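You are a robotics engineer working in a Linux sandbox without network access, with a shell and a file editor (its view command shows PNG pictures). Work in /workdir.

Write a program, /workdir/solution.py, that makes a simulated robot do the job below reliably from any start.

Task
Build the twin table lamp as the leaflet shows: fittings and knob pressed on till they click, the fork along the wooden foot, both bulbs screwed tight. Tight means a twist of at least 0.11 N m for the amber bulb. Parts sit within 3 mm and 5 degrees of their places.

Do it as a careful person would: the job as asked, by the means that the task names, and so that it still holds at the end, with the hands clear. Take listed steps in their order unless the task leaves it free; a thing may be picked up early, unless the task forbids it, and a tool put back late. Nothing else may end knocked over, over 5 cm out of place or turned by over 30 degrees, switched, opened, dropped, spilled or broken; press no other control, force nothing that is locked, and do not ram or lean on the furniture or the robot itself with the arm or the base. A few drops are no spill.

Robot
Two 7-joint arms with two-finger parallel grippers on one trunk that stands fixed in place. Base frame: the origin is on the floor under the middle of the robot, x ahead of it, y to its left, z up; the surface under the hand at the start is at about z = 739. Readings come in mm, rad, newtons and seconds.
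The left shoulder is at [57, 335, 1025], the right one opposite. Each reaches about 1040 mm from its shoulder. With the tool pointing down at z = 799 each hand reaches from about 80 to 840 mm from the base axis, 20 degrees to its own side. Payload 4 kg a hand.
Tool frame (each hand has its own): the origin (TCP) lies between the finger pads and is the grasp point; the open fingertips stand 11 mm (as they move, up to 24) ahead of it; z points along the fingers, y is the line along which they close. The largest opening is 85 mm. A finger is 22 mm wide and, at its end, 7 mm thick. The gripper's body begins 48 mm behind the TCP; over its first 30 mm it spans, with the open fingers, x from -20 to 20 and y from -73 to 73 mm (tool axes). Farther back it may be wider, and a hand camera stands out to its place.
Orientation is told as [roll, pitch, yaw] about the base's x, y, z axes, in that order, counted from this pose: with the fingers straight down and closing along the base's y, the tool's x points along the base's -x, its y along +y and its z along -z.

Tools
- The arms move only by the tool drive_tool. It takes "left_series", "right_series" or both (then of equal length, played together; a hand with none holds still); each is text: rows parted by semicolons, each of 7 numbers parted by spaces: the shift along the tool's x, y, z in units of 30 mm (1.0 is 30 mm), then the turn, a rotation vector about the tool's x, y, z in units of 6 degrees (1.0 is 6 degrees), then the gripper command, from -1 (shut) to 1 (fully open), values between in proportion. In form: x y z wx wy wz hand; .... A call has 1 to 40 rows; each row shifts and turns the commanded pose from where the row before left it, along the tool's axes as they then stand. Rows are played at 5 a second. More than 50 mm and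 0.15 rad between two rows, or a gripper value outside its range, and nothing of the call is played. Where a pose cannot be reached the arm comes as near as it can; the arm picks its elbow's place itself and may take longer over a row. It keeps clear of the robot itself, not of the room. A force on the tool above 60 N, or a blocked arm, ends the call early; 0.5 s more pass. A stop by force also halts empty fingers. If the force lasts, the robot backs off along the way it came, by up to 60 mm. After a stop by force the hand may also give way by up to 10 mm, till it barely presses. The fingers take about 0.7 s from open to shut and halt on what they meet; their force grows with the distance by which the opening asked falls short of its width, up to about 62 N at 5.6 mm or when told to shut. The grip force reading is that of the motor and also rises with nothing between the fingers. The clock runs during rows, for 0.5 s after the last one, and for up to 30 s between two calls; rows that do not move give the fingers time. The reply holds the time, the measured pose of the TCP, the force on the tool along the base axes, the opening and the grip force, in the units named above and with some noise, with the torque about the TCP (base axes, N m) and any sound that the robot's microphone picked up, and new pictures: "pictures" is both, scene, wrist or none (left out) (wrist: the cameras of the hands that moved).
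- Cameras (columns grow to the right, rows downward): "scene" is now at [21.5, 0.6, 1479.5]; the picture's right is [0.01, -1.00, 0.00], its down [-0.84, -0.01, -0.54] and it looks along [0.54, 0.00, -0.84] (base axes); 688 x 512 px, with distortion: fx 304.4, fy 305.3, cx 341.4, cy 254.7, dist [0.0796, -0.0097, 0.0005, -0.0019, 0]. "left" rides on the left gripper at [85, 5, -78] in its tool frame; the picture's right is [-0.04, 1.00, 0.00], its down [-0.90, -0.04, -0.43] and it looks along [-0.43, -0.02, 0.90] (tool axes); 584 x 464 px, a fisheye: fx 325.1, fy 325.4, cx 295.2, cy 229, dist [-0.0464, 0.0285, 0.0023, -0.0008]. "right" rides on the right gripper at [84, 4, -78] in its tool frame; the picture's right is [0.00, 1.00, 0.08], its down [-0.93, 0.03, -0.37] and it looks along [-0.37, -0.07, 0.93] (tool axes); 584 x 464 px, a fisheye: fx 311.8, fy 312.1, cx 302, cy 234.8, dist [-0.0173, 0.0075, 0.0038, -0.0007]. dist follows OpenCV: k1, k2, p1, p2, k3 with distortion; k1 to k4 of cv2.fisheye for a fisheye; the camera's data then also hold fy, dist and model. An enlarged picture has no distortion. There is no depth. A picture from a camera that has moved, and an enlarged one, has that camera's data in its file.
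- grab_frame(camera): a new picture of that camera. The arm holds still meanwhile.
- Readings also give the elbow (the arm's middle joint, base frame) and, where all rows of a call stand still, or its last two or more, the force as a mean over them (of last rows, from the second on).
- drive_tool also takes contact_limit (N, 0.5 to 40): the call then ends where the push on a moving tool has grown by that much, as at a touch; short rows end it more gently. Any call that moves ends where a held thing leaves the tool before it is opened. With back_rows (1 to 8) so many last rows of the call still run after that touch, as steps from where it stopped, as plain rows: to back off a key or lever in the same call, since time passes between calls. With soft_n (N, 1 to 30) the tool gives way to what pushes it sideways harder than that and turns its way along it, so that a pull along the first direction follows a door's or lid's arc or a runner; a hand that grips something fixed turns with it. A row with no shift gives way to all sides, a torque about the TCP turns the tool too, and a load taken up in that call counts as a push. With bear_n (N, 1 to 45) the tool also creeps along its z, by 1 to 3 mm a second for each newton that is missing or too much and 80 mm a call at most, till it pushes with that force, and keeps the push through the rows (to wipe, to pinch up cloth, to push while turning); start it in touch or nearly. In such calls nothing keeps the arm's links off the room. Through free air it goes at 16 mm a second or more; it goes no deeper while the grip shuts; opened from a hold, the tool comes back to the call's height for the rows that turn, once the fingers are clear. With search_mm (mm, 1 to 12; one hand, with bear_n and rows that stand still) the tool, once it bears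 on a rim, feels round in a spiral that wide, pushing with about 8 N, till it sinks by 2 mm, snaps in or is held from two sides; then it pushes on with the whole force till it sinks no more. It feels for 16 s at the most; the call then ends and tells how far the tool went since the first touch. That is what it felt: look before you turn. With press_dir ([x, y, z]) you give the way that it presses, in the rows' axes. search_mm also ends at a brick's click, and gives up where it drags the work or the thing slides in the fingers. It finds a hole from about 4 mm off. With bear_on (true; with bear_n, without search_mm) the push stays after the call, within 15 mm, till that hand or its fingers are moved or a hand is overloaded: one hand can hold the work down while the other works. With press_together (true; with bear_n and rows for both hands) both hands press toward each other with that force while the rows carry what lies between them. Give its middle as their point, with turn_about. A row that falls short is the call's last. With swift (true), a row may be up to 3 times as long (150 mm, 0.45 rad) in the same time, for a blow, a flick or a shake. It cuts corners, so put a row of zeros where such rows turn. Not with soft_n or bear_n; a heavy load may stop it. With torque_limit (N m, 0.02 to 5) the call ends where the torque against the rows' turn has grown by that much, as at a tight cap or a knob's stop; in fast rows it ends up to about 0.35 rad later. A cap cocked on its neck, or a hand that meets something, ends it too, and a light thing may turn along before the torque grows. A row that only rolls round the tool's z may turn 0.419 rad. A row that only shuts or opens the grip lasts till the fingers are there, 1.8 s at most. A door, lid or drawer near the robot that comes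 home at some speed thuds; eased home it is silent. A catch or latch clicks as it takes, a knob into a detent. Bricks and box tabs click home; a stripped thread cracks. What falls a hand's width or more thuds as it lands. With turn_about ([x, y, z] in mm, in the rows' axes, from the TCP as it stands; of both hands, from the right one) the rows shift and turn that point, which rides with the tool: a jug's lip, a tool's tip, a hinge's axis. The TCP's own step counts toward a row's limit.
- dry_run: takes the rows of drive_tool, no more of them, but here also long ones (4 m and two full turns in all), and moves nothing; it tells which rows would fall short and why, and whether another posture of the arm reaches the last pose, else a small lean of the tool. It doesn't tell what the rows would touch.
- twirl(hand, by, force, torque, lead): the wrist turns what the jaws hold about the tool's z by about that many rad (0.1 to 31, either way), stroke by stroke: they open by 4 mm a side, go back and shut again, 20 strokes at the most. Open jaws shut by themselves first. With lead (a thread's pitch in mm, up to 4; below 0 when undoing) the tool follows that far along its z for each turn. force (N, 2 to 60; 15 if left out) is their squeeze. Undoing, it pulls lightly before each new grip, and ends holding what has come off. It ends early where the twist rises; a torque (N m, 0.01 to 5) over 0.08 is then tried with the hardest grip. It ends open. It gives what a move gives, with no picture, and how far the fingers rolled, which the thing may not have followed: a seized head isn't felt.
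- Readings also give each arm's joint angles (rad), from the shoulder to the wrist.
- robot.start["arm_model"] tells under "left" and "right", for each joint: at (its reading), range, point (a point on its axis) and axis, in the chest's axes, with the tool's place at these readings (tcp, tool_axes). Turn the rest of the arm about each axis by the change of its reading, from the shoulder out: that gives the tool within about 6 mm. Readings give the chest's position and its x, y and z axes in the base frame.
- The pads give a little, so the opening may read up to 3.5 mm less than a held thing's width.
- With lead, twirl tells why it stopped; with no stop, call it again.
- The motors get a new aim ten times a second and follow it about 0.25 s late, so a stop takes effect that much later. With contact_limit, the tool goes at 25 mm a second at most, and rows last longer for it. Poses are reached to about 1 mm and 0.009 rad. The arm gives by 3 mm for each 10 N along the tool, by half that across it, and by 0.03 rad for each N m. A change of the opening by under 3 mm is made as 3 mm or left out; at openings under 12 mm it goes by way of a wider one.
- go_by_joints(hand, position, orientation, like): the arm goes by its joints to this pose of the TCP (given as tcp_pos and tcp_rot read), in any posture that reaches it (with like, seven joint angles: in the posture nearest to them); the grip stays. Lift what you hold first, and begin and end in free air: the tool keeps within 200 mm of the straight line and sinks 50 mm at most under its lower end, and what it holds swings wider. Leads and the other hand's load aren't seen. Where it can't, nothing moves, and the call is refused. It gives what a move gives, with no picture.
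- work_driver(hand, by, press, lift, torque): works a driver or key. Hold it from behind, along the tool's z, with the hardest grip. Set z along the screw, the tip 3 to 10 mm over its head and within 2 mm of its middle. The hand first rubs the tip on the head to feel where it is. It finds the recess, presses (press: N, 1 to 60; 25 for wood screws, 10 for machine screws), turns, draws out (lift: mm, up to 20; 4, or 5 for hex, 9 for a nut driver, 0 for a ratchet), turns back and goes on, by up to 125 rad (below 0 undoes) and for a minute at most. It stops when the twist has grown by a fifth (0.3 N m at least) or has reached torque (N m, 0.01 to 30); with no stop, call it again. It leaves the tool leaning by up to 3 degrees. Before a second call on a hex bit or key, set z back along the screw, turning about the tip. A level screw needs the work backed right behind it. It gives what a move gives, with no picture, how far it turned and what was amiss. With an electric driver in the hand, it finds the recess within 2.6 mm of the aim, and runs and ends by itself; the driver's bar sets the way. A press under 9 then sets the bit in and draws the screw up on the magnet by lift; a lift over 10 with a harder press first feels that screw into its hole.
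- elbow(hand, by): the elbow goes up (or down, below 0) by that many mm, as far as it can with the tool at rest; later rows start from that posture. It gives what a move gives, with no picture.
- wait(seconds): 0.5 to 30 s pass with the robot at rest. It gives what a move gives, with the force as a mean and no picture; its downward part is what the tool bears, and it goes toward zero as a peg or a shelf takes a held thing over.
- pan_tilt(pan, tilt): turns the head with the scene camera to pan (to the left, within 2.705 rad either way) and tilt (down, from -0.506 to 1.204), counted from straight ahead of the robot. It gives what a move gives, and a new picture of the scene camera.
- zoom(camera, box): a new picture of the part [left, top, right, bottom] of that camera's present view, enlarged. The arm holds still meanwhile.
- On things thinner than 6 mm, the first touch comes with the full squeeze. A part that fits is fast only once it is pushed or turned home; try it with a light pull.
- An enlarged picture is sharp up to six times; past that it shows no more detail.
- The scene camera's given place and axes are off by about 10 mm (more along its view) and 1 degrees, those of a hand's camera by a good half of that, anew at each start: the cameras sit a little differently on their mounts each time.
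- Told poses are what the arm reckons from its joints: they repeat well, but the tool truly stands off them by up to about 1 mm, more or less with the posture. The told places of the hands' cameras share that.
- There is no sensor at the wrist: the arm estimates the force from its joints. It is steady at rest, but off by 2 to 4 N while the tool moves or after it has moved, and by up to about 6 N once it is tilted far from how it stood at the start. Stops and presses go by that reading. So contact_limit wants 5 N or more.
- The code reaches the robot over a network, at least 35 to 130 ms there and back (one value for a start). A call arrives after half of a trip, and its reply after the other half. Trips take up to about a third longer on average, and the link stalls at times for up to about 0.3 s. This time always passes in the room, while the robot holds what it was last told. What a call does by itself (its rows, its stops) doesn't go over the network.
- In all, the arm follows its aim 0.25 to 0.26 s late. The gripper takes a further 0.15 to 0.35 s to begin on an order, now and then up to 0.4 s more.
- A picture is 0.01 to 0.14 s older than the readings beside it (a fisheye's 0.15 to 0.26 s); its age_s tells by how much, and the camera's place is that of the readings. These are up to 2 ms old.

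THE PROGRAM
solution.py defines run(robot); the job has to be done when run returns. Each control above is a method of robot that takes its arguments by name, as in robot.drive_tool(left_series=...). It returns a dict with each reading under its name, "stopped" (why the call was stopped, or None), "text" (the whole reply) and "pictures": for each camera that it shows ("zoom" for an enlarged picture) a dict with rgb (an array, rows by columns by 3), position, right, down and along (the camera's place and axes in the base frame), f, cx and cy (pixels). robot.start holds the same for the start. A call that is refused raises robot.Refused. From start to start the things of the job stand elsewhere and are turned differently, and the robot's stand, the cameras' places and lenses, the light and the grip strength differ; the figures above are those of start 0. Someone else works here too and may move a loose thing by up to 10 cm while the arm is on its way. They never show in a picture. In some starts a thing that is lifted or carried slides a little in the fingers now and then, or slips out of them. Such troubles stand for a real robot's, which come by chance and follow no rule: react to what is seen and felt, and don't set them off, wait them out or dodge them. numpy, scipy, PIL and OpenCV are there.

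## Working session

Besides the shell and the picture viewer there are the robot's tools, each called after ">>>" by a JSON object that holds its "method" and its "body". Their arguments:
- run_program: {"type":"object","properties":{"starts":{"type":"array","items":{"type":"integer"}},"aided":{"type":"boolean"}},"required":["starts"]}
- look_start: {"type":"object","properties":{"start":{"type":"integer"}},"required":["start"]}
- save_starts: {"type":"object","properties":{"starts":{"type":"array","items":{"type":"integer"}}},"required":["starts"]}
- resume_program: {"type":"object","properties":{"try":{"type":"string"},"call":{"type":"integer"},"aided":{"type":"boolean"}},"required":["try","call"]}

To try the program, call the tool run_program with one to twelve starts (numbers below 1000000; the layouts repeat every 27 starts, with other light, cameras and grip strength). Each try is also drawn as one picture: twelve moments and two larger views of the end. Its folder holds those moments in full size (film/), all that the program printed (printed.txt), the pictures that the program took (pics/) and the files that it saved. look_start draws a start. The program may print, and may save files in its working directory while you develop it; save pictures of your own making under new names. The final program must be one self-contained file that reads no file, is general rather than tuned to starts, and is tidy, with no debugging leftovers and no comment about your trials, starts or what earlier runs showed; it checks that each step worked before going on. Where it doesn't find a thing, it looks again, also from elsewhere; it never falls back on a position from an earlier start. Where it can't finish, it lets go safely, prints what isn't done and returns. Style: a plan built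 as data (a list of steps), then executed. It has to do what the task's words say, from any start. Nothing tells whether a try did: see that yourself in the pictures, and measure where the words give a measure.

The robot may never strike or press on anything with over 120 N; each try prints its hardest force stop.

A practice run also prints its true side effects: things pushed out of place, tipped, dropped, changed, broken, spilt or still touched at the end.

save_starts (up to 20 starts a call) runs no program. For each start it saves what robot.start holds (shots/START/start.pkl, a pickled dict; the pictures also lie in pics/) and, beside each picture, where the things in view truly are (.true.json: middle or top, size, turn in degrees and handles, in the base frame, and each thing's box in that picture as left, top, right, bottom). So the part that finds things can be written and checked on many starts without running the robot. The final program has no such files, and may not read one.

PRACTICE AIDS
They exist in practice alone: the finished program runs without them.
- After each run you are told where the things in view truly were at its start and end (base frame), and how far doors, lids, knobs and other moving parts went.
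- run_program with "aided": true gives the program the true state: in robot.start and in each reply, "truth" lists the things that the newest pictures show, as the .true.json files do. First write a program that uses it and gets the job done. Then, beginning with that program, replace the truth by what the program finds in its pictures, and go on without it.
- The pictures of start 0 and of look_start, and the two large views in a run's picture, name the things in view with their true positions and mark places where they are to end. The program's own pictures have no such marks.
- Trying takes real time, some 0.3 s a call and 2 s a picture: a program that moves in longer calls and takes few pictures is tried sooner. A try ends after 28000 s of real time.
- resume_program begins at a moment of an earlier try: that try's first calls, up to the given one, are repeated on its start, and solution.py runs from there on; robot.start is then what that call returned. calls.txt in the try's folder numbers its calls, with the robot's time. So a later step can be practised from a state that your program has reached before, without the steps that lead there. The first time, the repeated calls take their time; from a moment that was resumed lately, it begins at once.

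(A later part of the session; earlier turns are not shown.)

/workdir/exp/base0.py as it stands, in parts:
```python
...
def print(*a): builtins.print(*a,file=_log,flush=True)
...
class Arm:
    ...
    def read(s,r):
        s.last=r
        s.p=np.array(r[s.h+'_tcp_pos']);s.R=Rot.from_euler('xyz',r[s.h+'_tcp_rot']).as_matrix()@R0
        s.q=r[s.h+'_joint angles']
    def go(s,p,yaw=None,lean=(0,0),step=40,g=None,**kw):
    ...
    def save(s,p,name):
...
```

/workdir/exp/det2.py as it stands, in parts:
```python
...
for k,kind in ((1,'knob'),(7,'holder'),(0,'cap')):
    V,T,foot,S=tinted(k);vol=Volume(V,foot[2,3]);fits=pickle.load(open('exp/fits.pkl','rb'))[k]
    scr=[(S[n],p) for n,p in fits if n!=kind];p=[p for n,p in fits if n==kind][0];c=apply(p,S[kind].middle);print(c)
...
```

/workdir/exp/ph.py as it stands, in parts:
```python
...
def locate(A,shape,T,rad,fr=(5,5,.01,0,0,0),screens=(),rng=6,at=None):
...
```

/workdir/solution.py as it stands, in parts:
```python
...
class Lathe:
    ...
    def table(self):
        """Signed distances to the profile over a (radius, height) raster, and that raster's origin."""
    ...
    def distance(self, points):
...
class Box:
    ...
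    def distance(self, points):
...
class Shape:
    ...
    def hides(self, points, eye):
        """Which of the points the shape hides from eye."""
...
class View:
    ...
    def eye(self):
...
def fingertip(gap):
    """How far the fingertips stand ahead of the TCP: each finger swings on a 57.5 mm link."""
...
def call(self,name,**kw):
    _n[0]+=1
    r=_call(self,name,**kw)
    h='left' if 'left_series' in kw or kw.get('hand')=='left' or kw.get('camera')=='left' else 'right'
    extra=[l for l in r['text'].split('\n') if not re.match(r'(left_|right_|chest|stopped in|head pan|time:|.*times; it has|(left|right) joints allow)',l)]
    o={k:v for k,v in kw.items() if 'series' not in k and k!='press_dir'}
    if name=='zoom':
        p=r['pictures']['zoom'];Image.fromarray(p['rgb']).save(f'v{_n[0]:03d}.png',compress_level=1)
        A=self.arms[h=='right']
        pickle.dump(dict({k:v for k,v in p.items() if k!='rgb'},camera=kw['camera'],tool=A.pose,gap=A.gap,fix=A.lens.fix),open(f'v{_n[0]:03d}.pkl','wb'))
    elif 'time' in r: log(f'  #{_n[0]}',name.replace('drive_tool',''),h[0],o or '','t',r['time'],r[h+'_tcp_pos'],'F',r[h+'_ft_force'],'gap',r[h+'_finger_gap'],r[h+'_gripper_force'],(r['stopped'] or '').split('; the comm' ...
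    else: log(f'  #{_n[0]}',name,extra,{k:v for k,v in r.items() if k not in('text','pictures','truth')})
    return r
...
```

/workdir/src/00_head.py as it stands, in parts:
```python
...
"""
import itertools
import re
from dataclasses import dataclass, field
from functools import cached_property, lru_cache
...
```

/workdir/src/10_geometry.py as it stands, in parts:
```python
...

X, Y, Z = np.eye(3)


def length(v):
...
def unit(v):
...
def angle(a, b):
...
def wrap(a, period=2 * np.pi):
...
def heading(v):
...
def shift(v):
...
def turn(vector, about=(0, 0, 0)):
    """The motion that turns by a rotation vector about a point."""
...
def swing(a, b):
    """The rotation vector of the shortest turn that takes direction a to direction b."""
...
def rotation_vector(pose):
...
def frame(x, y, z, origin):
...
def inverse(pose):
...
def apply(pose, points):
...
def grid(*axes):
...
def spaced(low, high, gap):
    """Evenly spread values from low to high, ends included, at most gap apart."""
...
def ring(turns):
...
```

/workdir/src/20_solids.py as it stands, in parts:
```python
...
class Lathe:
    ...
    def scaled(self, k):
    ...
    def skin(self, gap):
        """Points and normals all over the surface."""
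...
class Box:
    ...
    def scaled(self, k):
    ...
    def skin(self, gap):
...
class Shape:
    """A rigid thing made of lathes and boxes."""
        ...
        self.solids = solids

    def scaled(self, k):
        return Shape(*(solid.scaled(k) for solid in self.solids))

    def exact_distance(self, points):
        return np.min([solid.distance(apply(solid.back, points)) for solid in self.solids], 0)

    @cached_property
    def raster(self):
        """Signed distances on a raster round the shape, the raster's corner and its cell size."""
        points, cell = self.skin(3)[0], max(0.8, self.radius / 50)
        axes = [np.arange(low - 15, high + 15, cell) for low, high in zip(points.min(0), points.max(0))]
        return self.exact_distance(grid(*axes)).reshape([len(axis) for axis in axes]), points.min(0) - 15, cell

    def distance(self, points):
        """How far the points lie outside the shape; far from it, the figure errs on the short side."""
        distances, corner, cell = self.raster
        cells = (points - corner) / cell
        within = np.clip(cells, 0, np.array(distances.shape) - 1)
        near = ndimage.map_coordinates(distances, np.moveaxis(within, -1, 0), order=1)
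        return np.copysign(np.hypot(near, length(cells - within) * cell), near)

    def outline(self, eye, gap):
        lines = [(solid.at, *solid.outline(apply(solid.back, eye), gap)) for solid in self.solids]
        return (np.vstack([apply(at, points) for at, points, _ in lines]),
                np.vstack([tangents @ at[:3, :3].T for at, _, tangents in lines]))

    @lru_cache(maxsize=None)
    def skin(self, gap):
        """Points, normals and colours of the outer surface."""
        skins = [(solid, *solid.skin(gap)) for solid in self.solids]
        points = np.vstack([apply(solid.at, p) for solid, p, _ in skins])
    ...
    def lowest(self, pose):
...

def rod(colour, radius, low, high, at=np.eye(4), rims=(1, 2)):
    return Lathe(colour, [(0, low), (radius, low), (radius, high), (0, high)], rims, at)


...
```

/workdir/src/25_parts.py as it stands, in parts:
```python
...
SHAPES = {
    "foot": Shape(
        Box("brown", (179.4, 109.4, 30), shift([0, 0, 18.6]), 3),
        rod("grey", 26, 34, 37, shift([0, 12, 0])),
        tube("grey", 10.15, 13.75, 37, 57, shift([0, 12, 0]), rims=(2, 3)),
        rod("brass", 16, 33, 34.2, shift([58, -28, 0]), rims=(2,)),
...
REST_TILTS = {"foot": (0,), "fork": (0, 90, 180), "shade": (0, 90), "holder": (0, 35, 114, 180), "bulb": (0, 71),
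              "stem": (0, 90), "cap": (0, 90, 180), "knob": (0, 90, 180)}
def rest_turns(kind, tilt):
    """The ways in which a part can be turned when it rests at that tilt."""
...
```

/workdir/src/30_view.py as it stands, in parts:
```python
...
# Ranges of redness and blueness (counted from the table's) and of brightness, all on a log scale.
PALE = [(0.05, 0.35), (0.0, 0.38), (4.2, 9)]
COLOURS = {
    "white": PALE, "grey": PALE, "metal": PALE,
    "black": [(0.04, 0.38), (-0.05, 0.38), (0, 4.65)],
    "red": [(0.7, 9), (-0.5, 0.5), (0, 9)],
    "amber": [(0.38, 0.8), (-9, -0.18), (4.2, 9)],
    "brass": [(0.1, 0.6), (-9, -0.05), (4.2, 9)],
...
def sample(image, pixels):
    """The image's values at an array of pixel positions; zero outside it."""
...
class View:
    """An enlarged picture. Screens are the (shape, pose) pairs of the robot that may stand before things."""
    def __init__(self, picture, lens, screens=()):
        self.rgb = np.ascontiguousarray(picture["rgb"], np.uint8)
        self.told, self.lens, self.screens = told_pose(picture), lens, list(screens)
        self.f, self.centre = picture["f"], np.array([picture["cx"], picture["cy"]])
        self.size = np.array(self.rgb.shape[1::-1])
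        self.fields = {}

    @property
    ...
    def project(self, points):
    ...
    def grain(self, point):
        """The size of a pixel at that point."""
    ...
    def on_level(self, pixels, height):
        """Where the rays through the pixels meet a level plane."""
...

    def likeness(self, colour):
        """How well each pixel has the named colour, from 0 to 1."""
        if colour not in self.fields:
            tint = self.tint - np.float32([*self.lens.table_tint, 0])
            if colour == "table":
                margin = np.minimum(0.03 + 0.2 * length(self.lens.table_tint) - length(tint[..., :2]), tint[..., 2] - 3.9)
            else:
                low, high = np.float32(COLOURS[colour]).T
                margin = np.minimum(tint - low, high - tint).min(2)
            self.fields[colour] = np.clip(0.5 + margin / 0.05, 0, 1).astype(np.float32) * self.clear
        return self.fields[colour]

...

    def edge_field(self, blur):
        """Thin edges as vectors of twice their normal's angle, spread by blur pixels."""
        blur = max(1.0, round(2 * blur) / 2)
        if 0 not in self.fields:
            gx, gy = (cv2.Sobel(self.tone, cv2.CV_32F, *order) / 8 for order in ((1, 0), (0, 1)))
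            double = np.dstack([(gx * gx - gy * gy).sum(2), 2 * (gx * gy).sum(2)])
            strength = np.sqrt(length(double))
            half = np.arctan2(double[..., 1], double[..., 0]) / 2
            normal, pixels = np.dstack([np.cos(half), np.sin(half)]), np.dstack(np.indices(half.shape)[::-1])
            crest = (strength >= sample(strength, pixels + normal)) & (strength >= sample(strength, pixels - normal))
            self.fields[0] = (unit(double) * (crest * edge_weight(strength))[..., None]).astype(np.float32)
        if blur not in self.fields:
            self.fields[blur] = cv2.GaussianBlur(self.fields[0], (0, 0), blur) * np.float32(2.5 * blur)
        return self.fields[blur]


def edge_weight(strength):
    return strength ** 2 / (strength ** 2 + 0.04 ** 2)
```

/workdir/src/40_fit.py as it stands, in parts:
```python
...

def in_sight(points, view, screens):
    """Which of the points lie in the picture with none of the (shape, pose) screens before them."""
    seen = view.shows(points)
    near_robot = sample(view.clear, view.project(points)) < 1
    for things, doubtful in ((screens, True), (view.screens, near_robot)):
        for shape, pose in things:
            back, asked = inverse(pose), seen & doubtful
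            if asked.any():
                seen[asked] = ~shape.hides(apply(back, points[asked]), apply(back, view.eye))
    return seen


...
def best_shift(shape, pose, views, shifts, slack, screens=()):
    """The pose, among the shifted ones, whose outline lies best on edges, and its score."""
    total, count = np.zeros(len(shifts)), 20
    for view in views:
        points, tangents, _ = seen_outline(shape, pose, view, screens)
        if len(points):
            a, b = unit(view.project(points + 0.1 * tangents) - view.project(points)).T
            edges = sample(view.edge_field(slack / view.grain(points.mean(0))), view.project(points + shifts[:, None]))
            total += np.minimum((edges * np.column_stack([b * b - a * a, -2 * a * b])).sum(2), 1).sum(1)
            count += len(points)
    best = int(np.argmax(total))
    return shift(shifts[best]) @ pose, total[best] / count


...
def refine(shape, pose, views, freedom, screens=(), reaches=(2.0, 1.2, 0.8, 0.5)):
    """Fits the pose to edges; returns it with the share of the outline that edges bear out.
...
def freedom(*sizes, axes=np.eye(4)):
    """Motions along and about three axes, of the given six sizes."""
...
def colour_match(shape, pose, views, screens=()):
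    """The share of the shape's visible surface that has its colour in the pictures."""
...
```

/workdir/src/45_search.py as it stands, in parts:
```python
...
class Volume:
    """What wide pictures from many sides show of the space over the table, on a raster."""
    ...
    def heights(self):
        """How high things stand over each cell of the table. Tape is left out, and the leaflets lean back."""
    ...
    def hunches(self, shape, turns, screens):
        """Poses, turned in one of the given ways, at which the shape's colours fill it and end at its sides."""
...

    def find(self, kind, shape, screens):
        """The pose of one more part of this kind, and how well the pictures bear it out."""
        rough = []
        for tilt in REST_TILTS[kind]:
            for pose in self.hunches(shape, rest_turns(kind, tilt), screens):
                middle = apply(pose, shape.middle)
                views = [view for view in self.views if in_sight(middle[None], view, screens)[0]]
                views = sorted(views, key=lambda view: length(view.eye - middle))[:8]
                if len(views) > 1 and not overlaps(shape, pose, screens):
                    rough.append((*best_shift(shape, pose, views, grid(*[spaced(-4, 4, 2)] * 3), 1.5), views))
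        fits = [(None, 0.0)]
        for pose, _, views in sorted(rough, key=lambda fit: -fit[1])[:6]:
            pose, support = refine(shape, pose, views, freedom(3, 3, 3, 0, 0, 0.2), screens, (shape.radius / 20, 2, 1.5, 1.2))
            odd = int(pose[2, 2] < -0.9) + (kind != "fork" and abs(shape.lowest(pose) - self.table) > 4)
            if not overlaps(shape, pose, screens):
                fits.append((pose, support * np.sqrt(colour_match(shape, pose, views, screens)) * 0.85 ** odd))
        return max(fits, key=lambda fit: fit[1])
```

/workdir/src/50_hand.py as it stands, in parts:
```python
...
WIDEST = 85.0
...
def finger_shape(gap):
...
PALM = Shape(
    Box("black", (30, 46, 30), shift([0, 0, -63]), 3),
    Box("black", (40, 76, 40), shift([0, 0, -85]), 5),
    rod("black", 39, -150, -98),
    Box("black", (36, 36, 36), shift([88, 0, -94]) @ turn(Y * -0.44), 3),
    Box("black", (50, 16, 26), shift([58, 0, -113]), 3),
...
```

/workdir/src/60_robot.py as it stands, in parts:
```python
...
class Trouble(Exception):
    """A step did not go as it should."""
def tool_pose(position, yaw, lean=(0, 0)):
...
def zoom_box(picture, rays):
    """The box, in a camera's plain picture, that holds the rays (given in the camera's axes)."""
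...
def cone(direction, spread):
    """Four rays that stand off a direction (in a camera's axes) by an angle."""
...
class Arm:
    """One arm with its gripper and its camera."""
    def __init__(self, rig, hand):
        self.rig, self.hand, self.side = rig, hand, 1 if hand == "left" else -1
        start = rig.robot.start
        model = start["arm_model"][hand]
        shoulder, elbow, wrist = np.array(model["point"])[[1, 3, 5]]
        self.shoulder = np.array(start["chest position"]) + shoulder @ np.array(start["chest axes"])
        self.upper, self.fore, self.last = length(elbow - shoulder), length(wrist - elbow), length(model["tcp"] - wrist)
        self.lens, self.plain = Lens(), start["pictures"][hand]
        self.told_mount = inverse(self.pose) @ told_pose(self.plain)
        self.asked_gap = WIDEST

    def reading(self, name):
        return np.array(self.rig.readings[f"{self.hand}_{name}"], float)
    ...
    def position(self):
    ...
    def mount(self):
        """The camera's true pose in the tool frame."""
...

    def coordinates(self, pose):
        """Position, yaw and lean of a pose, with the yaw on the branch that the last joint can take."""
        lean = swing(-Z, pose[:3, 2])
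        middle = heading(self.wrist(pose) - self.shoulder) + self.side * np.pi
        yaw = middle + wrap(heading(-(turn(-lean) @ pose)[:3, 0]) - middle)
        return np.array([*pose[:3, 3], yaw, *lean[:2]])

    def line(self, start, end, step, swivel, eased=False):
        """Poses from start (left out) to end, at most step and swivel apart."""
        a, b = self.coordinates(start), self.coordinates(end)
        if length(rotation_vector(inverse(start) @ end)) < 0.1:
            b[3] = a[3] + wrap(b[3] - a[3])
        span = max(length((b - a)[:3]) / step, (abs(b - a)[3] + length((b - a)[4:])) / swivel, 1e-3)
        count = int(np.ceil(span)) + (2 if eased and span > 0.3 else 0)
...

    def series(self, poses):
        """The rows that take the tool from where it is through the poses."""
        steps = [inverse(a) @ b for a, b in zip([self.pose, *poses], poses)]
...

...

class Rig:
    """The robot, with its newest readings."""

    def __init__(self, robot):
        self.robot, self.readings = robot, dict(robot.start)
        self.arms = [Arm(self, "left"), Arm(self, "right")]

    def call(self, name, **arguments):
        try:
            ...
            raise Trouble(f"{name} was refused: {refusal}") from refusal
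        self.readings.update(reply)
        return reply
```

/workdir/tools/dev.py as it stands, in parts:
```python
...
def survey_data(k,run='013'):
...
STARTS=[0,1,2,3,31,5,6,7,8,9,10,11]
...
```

```bash
cd /workdir
python3 - <<'E'
import re
for f in ('src/25_parts.py','src/50_hand.py'):
    s=open(f).read()
    s=re.sub(r'"(grey|white|metal)"','"pale"',s)
    open(f,'w').write(s)
s=open('src/00_head.py').read()
s=s.replace("import itertools","import copy\nimport itertools").replace("import dataclass, field","import dataclass")
open('src/00_head.py','w').write(s)
s=open('src/50_hand.py').read()
s=s.replace('''    rod("pale", 44, -340, -150))
''','''    rod("pale", 44, -260, -150),
    rod("pale", 65, -370, -260))


@lru_cache(maxsize=None)
def hand_points(gap):
    """Points all over the hand; the palm and wrist are taken a little larger than they are."""
    points, normals, _ = PALM.skin(14)
    return np.vstack([finger_shape(gap).skin(9)[0], points + 4 * normals])
''')
open('src/50_hand.py','w').write(s)
s=open('src/20_solids.py').read()
s=s.replace('''def rod(colour''','''def joined(things):
    """One shape made of several (shape, pose) pairs."""
    solids = []
    for shape, pose in things:
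        for solid in map(copy.copy, shape.solids):
            solid.at, solid.back = pose @ solid.at, inverse(pose @ solid.at)
            solids.append(solid)
    return Shape(*solids)


def rod(colour''')
open('src/20_solids.py','w').write(s)
s=open('src/30_view.py').read()
s=s.replace('''PALE = [(0.05, 0.35), (0.0, 0.38), (4.2, 9)]
''','').replace('''"white": PALE, "grey": PALE, "metal": PALE,''','''"pale": [(0.05, 0.35), (0.0, 0.38), (4.2, 9)],''')
s=s.replace("        self.fields = {}\n","")
a=s.index('    def likeness(');b=s.index('    @cached_property\n    def tone')
s=s[:a]+'''    @lru_cache(maxsize=32)
    def likeness(self, colour):
        """How well each pixel has the named colour, from 0 to 1."""
        tint = self.tint - np.float32([*self.lens.table_tint, 0])
        if colour == "table":
            margin = np.minimum(0.03 + 0.2 * length(self.lens.table_tint) - length(tint[..., :2]), tint[..., 2] - 3.9)
        else:
            low, high = np.float32(COLOURS[colour]).T
            margin = np.min(cv2.split(np.minimum(tint - low, high - tint)), 0)
        return np.clip(0.5 + margin / 0.05, 0, 1).astype(np.float32) * self.clear

'''+s[b:]
a=s.index('    def edge_field(');b=s.index('def edge_weight')
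s=s[:a]+'''    @cached_property
    def edges(self):
        """Thin edges, as vectors of twice their normal's angle."""
        gx, gy = (cv2.Sobel(self.tone, cv2.CV_32F, *order) / 8 for order in ((1, 0), (0, 1)))
        double = np.dstack([(gx * gx - gy * gy).sum(2), 2 * (gx * gy).sum(2)])
        strength = np.sqrt(length(double))
        half = np.arctan2(double[..., 1], double[..., 0]) / 2
        normal, pixels = np.dstack([np.cos(half), np.sin(half)]), np.dstack(np.indices(half.shape)[::-1])
        crest = (strength >= sample(strength, pixels + normal)) & (strength >= sample(strength, pixels - normal))
        return (unit(double) * (crest * edge_weight(strength))[..., None]).astype(np.float32)

    @lru_cache(maxsize=32)
    def spread_edges(self, blur):
        return cv2.GaussianBlur(self.edges, (0, 0), blur) * np.float32(2.5 * blur)


'''+s[b:]
open('src/30_view.py','w').write(s)
s=open('src/40_fit.py').read()
s=s.replace('''            edges = sample(view.edge_field(slack / view.grain(points.mean(0))), view.project(points + shifts[:, None]))
''','''            blur = min(max(1.0, round(2 * slack / view.grain(points.mean(0))) / 2), 20)
            edges = sample(view.spread_edges(blur), view.project(points + shifts[:, None]))
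''')
s+='''def locate(shape, guesses, views, moves, screens=(), span=6.0, plane=(X, Y)):
    """Searches a plane round the guessed poses and fits the best; returns the pose and its merit, from 0 to 1."""
    step = max(span / 8, 0.7)
    shifts = grid(*[spaced(-span, span, step)] * 2) @ np.array(plane)
    pose, _ = best_of(best_shift(shape, guess, views, shifts, 0.7 * step, screens) for guess in guesses)
    finest = np.clip(1.5 * max(view.grain(apply(pose, shape.middle)) for view in views), 0.5, 1.2)
    pose, support = refine(shape, pose, views, moves, screens, np.geomspace(max(1.5 * step, 1.5), finest, 4))
    return pose, support * np.sqrt(colour_match(shape, pose, views, screens))


def best_of(fits):
    return max(fits, key=lambda fit: fit[1])


def swivelled(shape, pose, axis, turns):
    """The pose turned about the shape's middle by each of the angles."""
    return [turn(axis * by, apply(pose, shape.middle)) @ pose for by in turns]


'''
open('src/40_fit.py','w').write(s)
s=open('src/45_search.py').read()
s=s.replace("return max(fits, key=lambda fit: fit[1])","return best_of(fits)")
s=s.replace('''                middle = apply(pose, shape.middle)
                views = [view for view in self.views if in_sight(middle[None], view, screens)[0]]
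                views = sorted(views, key=lambda view: length(view.eye - middle))[:8]
''','''                views = self.views_of(apply(pose, shape.middle), screens)
''').replace('''    def find(self''','''    def views_of(self, point, screens=()):
        """The nearest pictures that show the point."""
        views = [view for view in self.views if in_sight(point[None], view, screens)[0]]
        return sorted(views, key=lambda view: length(view.eye - point))[:8]

    def find(self''')
open('src/45_search.py','w').write(s)

s=open('src/60_robot.py').read()
s=s.replace('''        self.asked_gap = WIDEST

    def reading''','''        self.reach = self.upper + self.fore - 8
        self.asked_gap, self.hold = WIDEST, None

    def reading''')
a=s.index('    def coordinates(');b=s.index('    def line(')
s=s[:a]+'''    def easy_yaw(self, pose):
        """The yaw at which the last joint is in the middle of its range."""
        return heading(self.wrist(pose) - self.shoulder) + self.side * np.pi

    def coordinates(self, pose):
        """Position, yaw and lean of a pose, with the yaw on the branch that the last joint can take."""
        lean, middle = swing(-Z, pose[:3, 2]), self.easy_yaw(pose)
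        return np.array([*pose[:3, 3], middle + wrap(heading(-(turn(-lean) @ pose)[:3, 0]) - middle), *lean[:2]])

    def reaches(self, pose):
        """Whether the wrist is in reach and clear of the trunk and the other arm."""
        wrist = self.wrist(pose)
        return 290 < length(wrist - self.shoulder) < self.reach and wrist[0] > 220 and self.side * wrist[1] > -230

    def strain(self, pose):
        """How awkward a pose is: 0 if it is easy, infinite if the joints cannot take it."""
        if not self.reaches(pose):
            return np.inf
        span = self.wrist(pose) - self.shoulder
        far, out = length(span), unit(span)
        along = (self.upper ** 2 - self.fore ** 2 + far ** 2) / (2 * far)
        forearm = unit(span - out * along - unit(Z - out * out[2]) * np.sqrt(self.upper ** 2 - along ** 2))
        inward = np.cross(forearm, pose[:3, 2]) @ unit(np.cross(Z, out))
        roll = abs(self.coordinates(pose)[3] - self.easy_yaw(pose))
        if roll > 2.6 or angle(forearm, pose[:3, 2]) > 1.95:
            return np.inf
        return max(0, far - self.reach + 50) / 25 + max(0, roll - 1.8) + 0.1 * roll + 4 * max(0, 0.4 - inward)

    def raised(self, pose, height):
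        """The pose at another height, drawn toward the shoulder as far as the arm's length demands."""
        pose = shift(Z * (height - pose[2, 3])) @ pose
        span = self.wrist(pose) - self.shoulder
        excess = length(span[:2]) - np.sqrt(max((self.reach - 12) ** 2 - span[2] ** 2, 0))
        return shift(-unit(span * [1, 1, 0]) * max(excess, 0)) @ pose

'''+s[b:]
a=s.index('    def series(');b=s.index('class Rig')
s=s[:a]+'''    def path(self, waypoints, step, swivel, eased=False):
        return [pose for a, b in zip(waypoints, waypoints[1:]) for pose in self.line(a, b, step, swivel, eased)]

    def series(self, poses):
        """The rows that take the tool from where it is through the poses."""
        steps = [inverse(a) @ b for a, b in zip([self.pose, *poses], poses)]
        grip = np.clip(2 * self.asked_gap / WIDEST - 1, -1, 1)
        rows = [[*step[:3, 3] / 30, *np.degrees(rotation_vector(step)) / 6, grip] for step in steps]
        return {f"{self.hand}_series": "; ".join(" ".join(f"{v:.5f}" for v in row) for row in rows)}

    def can_follow(self, waypoints):
        try:
            reply = self.rig.call("dry_run", **self.series(self.path([self.pose, *waypoints], 300, 0.7)))
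        except Trouble:
            return False
        return "fall short" not in reply["text"]

    def drive(self, poses, **options):
        reply = self.rig.call("drive_tool", **self.series(poses), **options)
        if self.hold and ("left the tool" in (reply["stopped"] or "") or self.gap < self.hold.width / 2):
            kind, self.hold = self.hold.part.kind, None
            raise Trouble(f"the {kind} slipped out of the fingers")
        return reply

    def go(self, *waypoints, step=40):
        """Moves through free air, in straight lines through the waypoints."""
        poses = self.path([self.pose, *waypoints], step, 0.125, True) + [waypoints[-1]]
        for chunk in np.array_split(np.array(poses), (len(poses) + 39) // 40):
            stopped = self.drive(list(chunk))["stopped"]
            off = inverse(self.pose) @ chunk[-1]
            if stopped or length(off[:3, 3]) > 9 or length(rotation_vector(off)) > 0.024:
                raise Trouble(f"the {self.hand} arm stopped short: {stopped or 'out of reach'}")

    def feel(self, pose, limit=8):
        """Moves slowly to the pose; tells whether a touch ended the move."""
        return bool(self.drive(self.line(self.pose, pose, 3, 0.03, True)[:40], contact_limit=limit)["stopped"])

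    def bear(self, force, **options):
        """Pushes straight down."""
        self.drive([self.pose] * 6, bear_n=force, press_dir=(-self.pose[2, :3]).tolist(), **options)

    def settle(self, pose):
        """Takes out what a move has left over."""
        for _ in range(2):
            off = pose[:3, 3] - self.position
            if length(off) > 1.0:
                self.go(shift(off - 0.3 * unit(off)) @ self.pose)

    def unwind(self):
        """Rolls the last joint away from the end of its range."""
        joint = self.reading("joint angles")[6]
        by = self.side * (np.clip(joint, -1.8, 1.8) - joint)
        if abs(by) > 0.05:
            self.drive([self.pose @ turn(Z * roll) for roll in spaced(0, by, 0.14)[1:]])

    def open_to(self, gap):
        self.asked_gap, self.hold = min(gap, WIDEST), None
        self.drive([self.pose] * 3)

    def look(self, point, radius):
        """An enlarged picture of a ball about the point."""
        direction = apply(inverse(self.pose @ self.mount), point)
        return self.picture(cone(direction, np.arctan(radius / length(direction))))

    def look_wide(self):
        return self.picture(cone(Z - 0.05 * Y, 0.72))

    def picture(self, rays):
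        reply = self.rig.call("zoom", camera=self.hand, box=zoom_box(self.plain, rays))
        return View(reply["pictures"]["zoom"], self.lens, [(finger_shape(round(self.gap)), self.pose)])


'''+s[b:]
s=s.replace('''        self.arms = [''','''        self.clicks = 0
        self.arms = [''').replace('''        self.readings.update(reply)
''','''        self.readings.update(reply)
        self.clicks += bool(re.search(r"heard:.*(snap|click)", reply["text"]))
''').replace("with its newest readings.","with its newest readings and the number of clicks that it has heard.")
open('src/60_robot.py','w').write(s)
E
cat > src/47_calibrate.py <<'E'
# ---------------------------------------------------------------- calibration on the wooden foot

def learn_table_colour(views, table):
    points = grid(spaced(280, 760, 15), spaced(-450, 450, 15), [table])
    for lens in {view.lens for view in views}:
        tints = [sample(view.tint, view.project(points[in_sight(points, view, ())]))
                 for view in views if view.lens is lens]
        lens.table_tint = np.median(np.vstack(tints), 0)[:2]


def showing_whole(shape, pose, views):
    return [view for view in views if in_sight(apply(pose, shape.skin(15)[0]), view, ()).mean() > 0.85]


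def apparent_pose(shape, rough, view):
    """The pose that fits one picture alone, whatever that camera's errors, and its merit."""
    way = unit(apply(rough, shape.middle) - view.eye)
    guesses = [shift(way * depth) @ pose for depth in (-16, 0, 16) for pose in swivelled(shape, rough, Z, (-0.07, 0, 0.07))]
    pose, _ = locate(shape, guesses, [view], freedom(15, 15, 15, 0.02, 0.02, 0.08), span=18)
    return locate(shape, [pose], [view], freedom(10, 10, 10, 0.03, 0.03, 0.05), span=0)


def rough_foot(shape, volume):
    """Where the foot about is, while the cameras are not yet calibrated, and the merit of that."""
    fits = [(None, 0.0)]
    for pose in list(volume.hunches(shape, rest_turns("foot", 0), ()))[::4]:
        for view in showing_whole(shape, pose, volume.views_of(pose[:3, 3]))[:2]:
            seen, merit = best_of(apparent_pose(shape, guess, view) for guess in swivelled(shape, pose, Z, (0, np.pi)))
            middle = view.on_level(view.project(apply(seen, shape.middle)), volume.table + shape.middle[2])
            fits.append((shift(middle) @ turn(Z * heading(seen[:3, 0])) @ shift(-shape.middle), merit))
    return best_of(fits)


def calibrate(shape, rough, views):
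    """Sets the lenses' corrections so that all pictures agree about the foot.

    Returns the foot's pose and its size as a multiple of the shape's, or None if the pictures disagree.
    """
    lenses = list(dict.fromkeys(view.lens for view in views))
    fits = {view: apparent_pose(shape, rough, view) for view in showing_whole(shape, rough, views)}
    sightings = {view: inverse(view.pose) @ pose for view, (pose, merit) in fits.items() if merit > CREDIBLE}

    def unpack(values):
        fixes = {lens: shift(5 * fix[:3]) @ turn(fix[3:] / 100) for lens, fix in zip(lenses, values[5:].reshape(-1, 6))}
        return shift(values[:3]) @ rough @ turn(Z * values[3] / 100), 1 + values[4] / 100, fixes

    def misfit(values):
        foot, growth, fixes = unpack(values)
        errors = [values[5:]]
        for view, seen in sightings.items():
            due, ray = inverse(view.told @ fixes[view.lens]) @ foot, apply(seen, shape.middle) * growth
            off = apply(due, shape.middle * growth) - ray
            off -= 0.6 * unit(ray) * (off @ unit(ray))
            errors += [off / (0.3 + 0.0015 * length(ray)), rotation_vector(due @ inverse(seen)) / 0.01]
        return np.concatenate(errors)

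    if any(sum(view.lens is lens for view in sightings) < 5 for lens in lenses):
        return None
    result = least_squares(misfit, np.zeros(5 + 6 * len(lenses)), loss="soft_l1")
    if np.abs(result.fun).mean() > 1.5:
        return None
    foot, growth, fixes = unpack(result.x)
    for lens in lenses:
        lens.fix = fixes[lens]
    return foot, growth


E
sed -i 's/^def in_sight(points, view, screens):/CREDIBLE = 0.38  # the merit from which a fit is believed\n\n\ndef in_sight(points, view, screens):/' src/40_fit.py
cat > exp/cal3.py <<'E'
exec(open('/workdir/tools/dev.py').read())
_ls=least_squares
def least_squares(*a,**k):
    r=_ls(*a,**k);print(' n',len(r.fun)//6-2,'res',np.abs(r.fun).mean().round(2),end=' ');return r
sh=SHAPES['foot'].scaled(.97)
for k in map(int,sys.argv[1:]):
    V,L,T=survey_data(k);t=[t for t in T if 'foot' in t['name']][0];t0=time.time();W=V[:6]+V[13:19]
    learn_table_colour(W,739);rough,m=rough_foot(sh,Volume(W,739))
    err=lambda foot:(foot[:3,3]-[*t['centre'][:2],t['foot_top_z'][0]],round(np.degrees(wrap(heading(foot[:3,0])-np.radians(t['yaw']))),1))
    print(k,*err(rough),round(m,2),end='')
    foot,g=calibrate(sh,rough,V)
    print(*err(foot),round(g*.97-t['size'][0]/180,3),round(time.time()-t0),flush=True)
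E
export OMP_NUM_THREADS=1; (timeout 570 python3 exp/cal3.py 0 1 2 3 31 5 > /tmp/a.txt 2>&1 &  timeout 570 python3 exp/cal3.py 6 7 8 9 10 11 > /tmp/b.txt 2>&1; wait); cat /tmp/a.txt /tmp/b.txt
```

```text
0 [-1.88  2.51  0.  ] 0.4 0.7 n 19 res 0.59 [0.65 0.2  0.54] 0.2 -0.005 8
1 [11.9   5.74 -3.  ] -0.8 0.83 n 24 res 0.82 [-0.33 -0.05  0.37] -0.5 -0.004 9
2 [ 5.43 -3.94  5.  ] -0.3 0.82 n 26 res 0.73 [-0.21 -0.67 -1.13] -0.2 0.01 11
3 [-2.67 -2.05  1.  ] 0.2 0.79 n 23 res 0.62 [0.5  0.51 0.34] -0.3 0.001 9
31 [ 0.49  6.68 -3.  ] 0.3 0.87 n 19 res 0.49 [-0.33  0.03  0.16] -0.5 -0.001 6
5 [ 4.9  -0.17  3.  ] 0.8 0.72 n 24 res 0.79 [-0.37 -0.1  -0.69] 0.0 -0.002 8
6 [ 1.72  4.31 -2.  ] 0.8 0.83 n 24 res 0.74 [ 0.98  0.11 -0.35] 0.2 0.004 8
7 [ 3.1  -0.87  6.  ] -0.5 0.84 n 20 res 0.56 [-0.57 -0.01 -0.28] -0.1 -0.001 9
8 [-10.28   4.37  -2.  ] 0.2 0.83 n 21 res 0.86 [-0.19  0.42 -0.32] 0.1 0.004 7
9 [  0.93 -11.19  -1.  ] -0.1 0.8 n 24 res 0.78 [ 0.21 -0.95 -0.35] 0.0 -0.003 8
10 [ 2.01 -2.21  5.  ] 1.0 0.81 n 23 res 0.52 [0.14 0.37 0.2 ] 0.3 -0.003 7
11 [-4.54  3.43  8.  ] 0.8 0.8 n 18 res 0.7 [0.23 0.4  0.27] 0.4 -0.002 7
```

```bash
cd /workdir && cat > src/05_plan.py <<'E'
# ---------------------------------------------------------------- the plan

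@dataclass(frozen=True)
class Step:
    action: str         # the method of Builder that does the step
    name: str           # the part's name in the lamp; its last word is the part's kind
    onto: str = ""      # the part that takes it
    seat: tuple = ()    # where its bottom ends, in that part's frame
    depth: float = 0.0  # how far it goes down from the mouth of its seat

    @property
    def kind(self):
        return self.name.split()[-1]


PLAN = [
    Step("press_on", "knob", "foot", (58, -28, 35.3), 11.7),
    Step("press_on", "stem", "foot", (0, 12, 37), 20),
    Step("press_on", "fork", "stem", (0, 0, 60), 20),
    Step("press_on", "cap", "fork", (0, 0, 50), 11),
    Step("press_on", "first holder", "fork", (62, 0, 54.3), 13.7),
    Step("press_on", "second holder", "fork", (-62, 0, 54.3), 13.7),
    Step("screw_in", "first bulb", "first holder", (0, 0, 32), 16),
    Step("screw_in", "second bulb", "second holder", (0, 0, 32), 16),
    Step("set_on", "first shade", "first holder", (0, 0, 17), 73),
    Step("set_on", "second shade", "second holder", (0, 0, 17), 73),
    Step("straighten", "fork"),
]


E
cat > src/65_bench.py <<'E'
# ---------------------------------------------------------------- what is known of the table

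@dataclass(eq=False)
class Part:
    kind: str
    shape: Shape
    pose: np.ndarray

    @property
    def middle(self):
        return apply(self.pose, self.shape.middle)

    @property
    def tilt(self):
        return np.degrees(angle(self.pose[:3, 2], Z))

    @property
    def has_heading(self):
        """Whether a turn about the vertical changes its looks."""
        return self.kind in ("foot", "fork") or 5 < self.tilt < 175

    def locate(self, views, screens, span=6.0, rise=0.3):
        """Its pose by new pictures, near the known one, and the merit of that."""
        guesses = swivelled(self.shape, self.pose, Z, (0, -0.1, 0.1) if self.has_heading else (0,))
        return locate(self.shape, guesses, views, freedom(4, 4, rise, 0, 0, 0.2 * self.has_heading), screens, span)


class Bench:
    """The lamp as far as it is built, the loose parts, and a map of everything else."""

    def __init__(self, foot, scale):
        self.table, self.scale = foot[2, 3], scale
        self.shapes = {kind: shape.scaled(scale) for kind, shape in SHAPES.items()}
        self.lamp = {"foot": Part("foot", self.shapes["foot"], foot)}
        self.loose = []
        self.clutter = self.corner = None

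    def things(self, *without):
        return [(part.shape, part.pose) for part in [*self.lamp.values(), *self.loose] if part not in without]

    def seat(self, step, owner=None):
        """Where the step's part belongs, given the pose of the part that takes it."""
        return (self.lamp[step.onto].pose if owner is None else owner) @ shift(np.array(step.seat) * self.scale)

    def in_seat(self, step, seat, views):
        """The pose of a part that stands in the seat, home or not, and the merit of that."""
        guesses = [shift(Z * rise) @ seat for rise in spaced(0, min(step.depth, 20), 4)]
        moves = freedom(1, 1, 3, 0.05, 0.05, 0.1 * (step.kind == "fork"))
        return locate(self.shapes[step.kind], guesses, views, moves, self.things(self.lamp.get(step.name)), 3)

    def follow_fork(self, views):
        """Finds how the fork, with all that it carries, is turned on the stem; returns the merit."""
        fork = self.lamp["fork"]
        carried = [part for part in self.lamp.values() if part.pose[2, 3] >= fork.pose[2, 3]]
        crown = joined((part.shape, inverse(fork.pose) @ part.pose) for part in carried)
        guesses = [fork.pose @ turn(Z * by) for by in spaced(-0.6, 0.6, 0.06)]
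        pose, merit = locate(crown, guesses, views, freedom(3, 3, 1, 0, 0, 0.1), span=9)
        if merit > CREDIBLE:
            self.move(carried, pose @ inverse(fork.pose))
        return merit

    @staticmethod
    def move(parts, motion):
        for part in parts:
            part.pose = motion @ part.pose

    def update(self, volume, step):
        """Takes stock anew; the step is the one that is under way."""
        foot = self.lamp["foot"]
        pose, merit = foot.locate(volume.views_of(foot.middle + 20 * Z), self.things(foot, *self.loose))
        if merit < 0.5:
            pose, merit = best_of([(pose, merit), volume.find("foot", foot.shape, [])])
        if merit < CREDIBLE:
            raise Trouble("the foot is not to be seen")
        self.move(self.lamp.values(), pose @ inverse(foot.pose))
        if "fork" in self.lamp:
            self.follow_fork(volume.views_of(self.lamp["fork"].middle))
        if step.onto:
            seat = self.seat(step)
            pose, merit = self.in_seat(step, seat, volume.views_of(apply(seat, self.shapes[step.kind].middle)))
            self.lamp.pop(step.name, None)
            if merit > CREDIBLE:
                self.lamp[step.name] = Part(step.kind, self.shapes[step.kind], pose)
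        self.find_loose(volume)
        self.map_clutter(volume)

    def find_loose(self, volume):
        self.loose = []
        wanted = [step.kind for step in PLAN if step.onto and step.name not in self.lamp]
        for kind in sorted(wanted, key=list(REST_TILTS).index):
            shape = self.shapes[kind]
            pose, merit = volume.find(kind, shape, self.things())
            if merit > CREDIBLE:
                above = shape.lowest(pose) - self.table
                self.loose.append(Part(kind, shape, shift(-Z * above * (above < 5)) @ pose))

    def map_clutter(self, volume):
        """Maps how far each place is from whatever is no part of the lamp."""
        heights, self.corner = volume.heights(), volume.corner
        for part in [*self.lamp.values(), *self.loose]:
            cells = np.round((apply(part.pose, part.shape.skin(3)[0]) - self.corner)[:, 1::-1] / Volume.CELL)
            outside = cv2.fillConvexPoly(np.ones(heights.shape, np.uint8), cv2.convexHull(cells.astype(np.int32)), 0)
            ground = max(part.shape.lowest(part.pose) - self.table - 2, 0)
            margin = 45 if ground > 5 and part in self.loose and part.kind != "fork" else 8
            under = ndimage.distance_transform_edt(outside) * Volume.CELL < margin
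            heights[under] = np.minimum(heights[under], ground)
        free = (np.arange(64) + 0.5) * Volume.CELL > np.minimum(heights, 285)[..., None]
        self.clutter = (ndimage.distance_transform_edt(free).astype(np.float32) - 0.5) * Volume.CELL

    def clutter_distance(self, points):
        return ndimage.map_coordinates(self.clutter, ((points - self.corner) / Volume.CELL).T, order=1, mode="nearest")

    def free_spots(self, part):
        """Roomy places on the table within easy reach of both arms, best first."""
        spots = grid(spaced(320, 620, 15), spaced(-300, 300, 15), [self.table + 10])
        room = np.min([self.clutter_distance(spots),
                       *(shape.distance(apply(inverse(pose), spots)) for shape, pose in self.things(part))], 0)
        worth = np.minimum(room - part.shape.radius, 80) - length(spots[:, :2] - [420, 0]) / 8
        worth[room < part.shape.radius + 10] = -np.inf
        for _ in range(3):
            if np.isfinite(worth.max()):
                best = spots[worth.argmax()]
                worth[length(spots - best) < 120] = -np.inf
                yield best

    def resting_poses(self, part, tilt):
        """Poses in which the part could be put down at that tilt."""
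        poses = [shift(spot) @ turn(Z * yaw) @ turn(X * np.radians(way)) @ shift(-part.shape.middle)
                 for spot in self.free_spots(part) for yaw in ROUND[::2] for way in {tilt, -tilt}]
        return [shift(Z * (self.table - part.shape.lowest(pose))) @ pose for pose in poses]


E
cat > src/70_planner.py <<'E'
# ---------------------------------------------------------------- choosing grips and ways

@dataclass(frozen=True)
class Grip:
    """A zone on a part's axis where the fingers can pinch it."""
    width: float
    floor: float          # the fingertips reach down to this height on the part
    heights: tuple        # the pinch point lies between these
    skew: float = 0.1     # how far the closing line may point along the axis
    across: bool = False  # the fingers must close along the part's y
    cost: float = 0.0


GRIPS = {
    "knob": [Grip(28, 4.5, (9, 16))],
    "stem": [Grip(19.8, 56, (60, 75))],
    "fork": [Grip(27.5, 24, (30, 44), across=True), Grip(20, 50.5, (57, 62), cost=2.5), Grip(27.5, 0, (7, 7), cost=3)],
    "cap": [Grip(27, 4, (8, 15))],
    "holder": [Grip(28, 28, (36, 45)), Grip(20, 0, (1, 1), cost=3)],
    "bulb": [Grip(36, 40, (40, 40), skew=0.5)],
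    "shade": [Grip(56, 48, (50, 66))],
}
PAD_DEPTH, PAD_HALF_WIDTH = 8.5, 11.0  # the pinch point lies this far from a pad's end and from its sides
LIFT, HOVER = 32.0, 62.0


@dataclass(eq=False)
class Hold:
    part: Part
    held: np.ndarray  # the part's pose in the tool frame
    width: float

    @property
    def opening(self):
        return round(self.width + 12)

    def tool(self, pose):
        """The tool's pose that puts the part at this pose."""
        return pose @ inverse(self.held)


@dataclass
class Way:
    """How an arm takes a part up, and where it can then put it."""
    cost: float
    arm: Arm
    hold: Hold
    pick: np.ndarray
    place: np.ndarray = None


def by_cost(ways):
    return sorted((way for way in ways if np.isfinite(way.cost)), key=lambda way: way.cost)


def backed(tool, by):
    return tool @ shift(-Z * by)


def hover(arm, tool):
    """The pose from which the tool comes in, and to which it goes back."""
    return arm.raised(backed(tool, HOVER), backed(tool, HOVER)[2, 3])


class Planner:
    """Weighs poses and paths against the arms' reach and the things on the table."""

    def __init__(self, rig, bench):
        self.rig, self.bench = rig, bench

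    def clearances(self, arm, cloud, poses, without):
        """How near points that ride on the tool come to the table, the clutter, the other hand and each part."""
        points = np.vstack([apply(pose, cloud) for pose in poses])
        gaps = [points[:, 2].min() - self.bench.table, self.bench.clutter_distance(points).min()]
        hands = [(PALM, other.parking) for other in self.rig.arms if other is not arm]
        for shape, pose in hands + self.bench.things(without):
            near = points[length(points - apply(pose, shape.middle)) < shape.radius + 30]
            gaps.append(shape.distance(apply(inverse(pose), near)).min() if len(near) else 30)
        return np.array(gaps)

    def cost(self, arm, hold, tool, lift):
        """How bad it is to close or open the fingers at this pose, with the part going straight up or down by lift."""
        poses = [tool, backed(tool, LIFT), shift(Z * lift) @ tool, hover(arm, tool)]
        strain = max(arm.strain(pose) for pose in poses)
        if np.isinf(strain):
            return strain
        table, *gaps = self.clearances(arm, hand_points(hold.opening), poses, hold.part)
        if min(table, *gaps) < 0:
            return np.inf
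        return strain + sum((max(0, 15 - gap) / 10) ** 2 + 2 * max(0, 4 - gap) for gap in gaps)

    def holds(self, part):
        """All ways in which fingers that close level can pinch the part, as (cost, hold, tool pose)."""
        scale, axis, ground = self.bench.scale, part.pose[:3, 2], part.shape.lowest(part.pose)
        for grip, yaw, lean in itertools.product(GRIPS[part.kind], ROUND, np.radians(np.arange(-60, 61, 7.5))):
            closing = ring(np.array(heading(part.pose[:3, 0]) + yaw))
            if abs(closing @ axis) > grip.skew or grip.across and abs(closing @ part.pose[:3, 1]) < 0.99:
                continue
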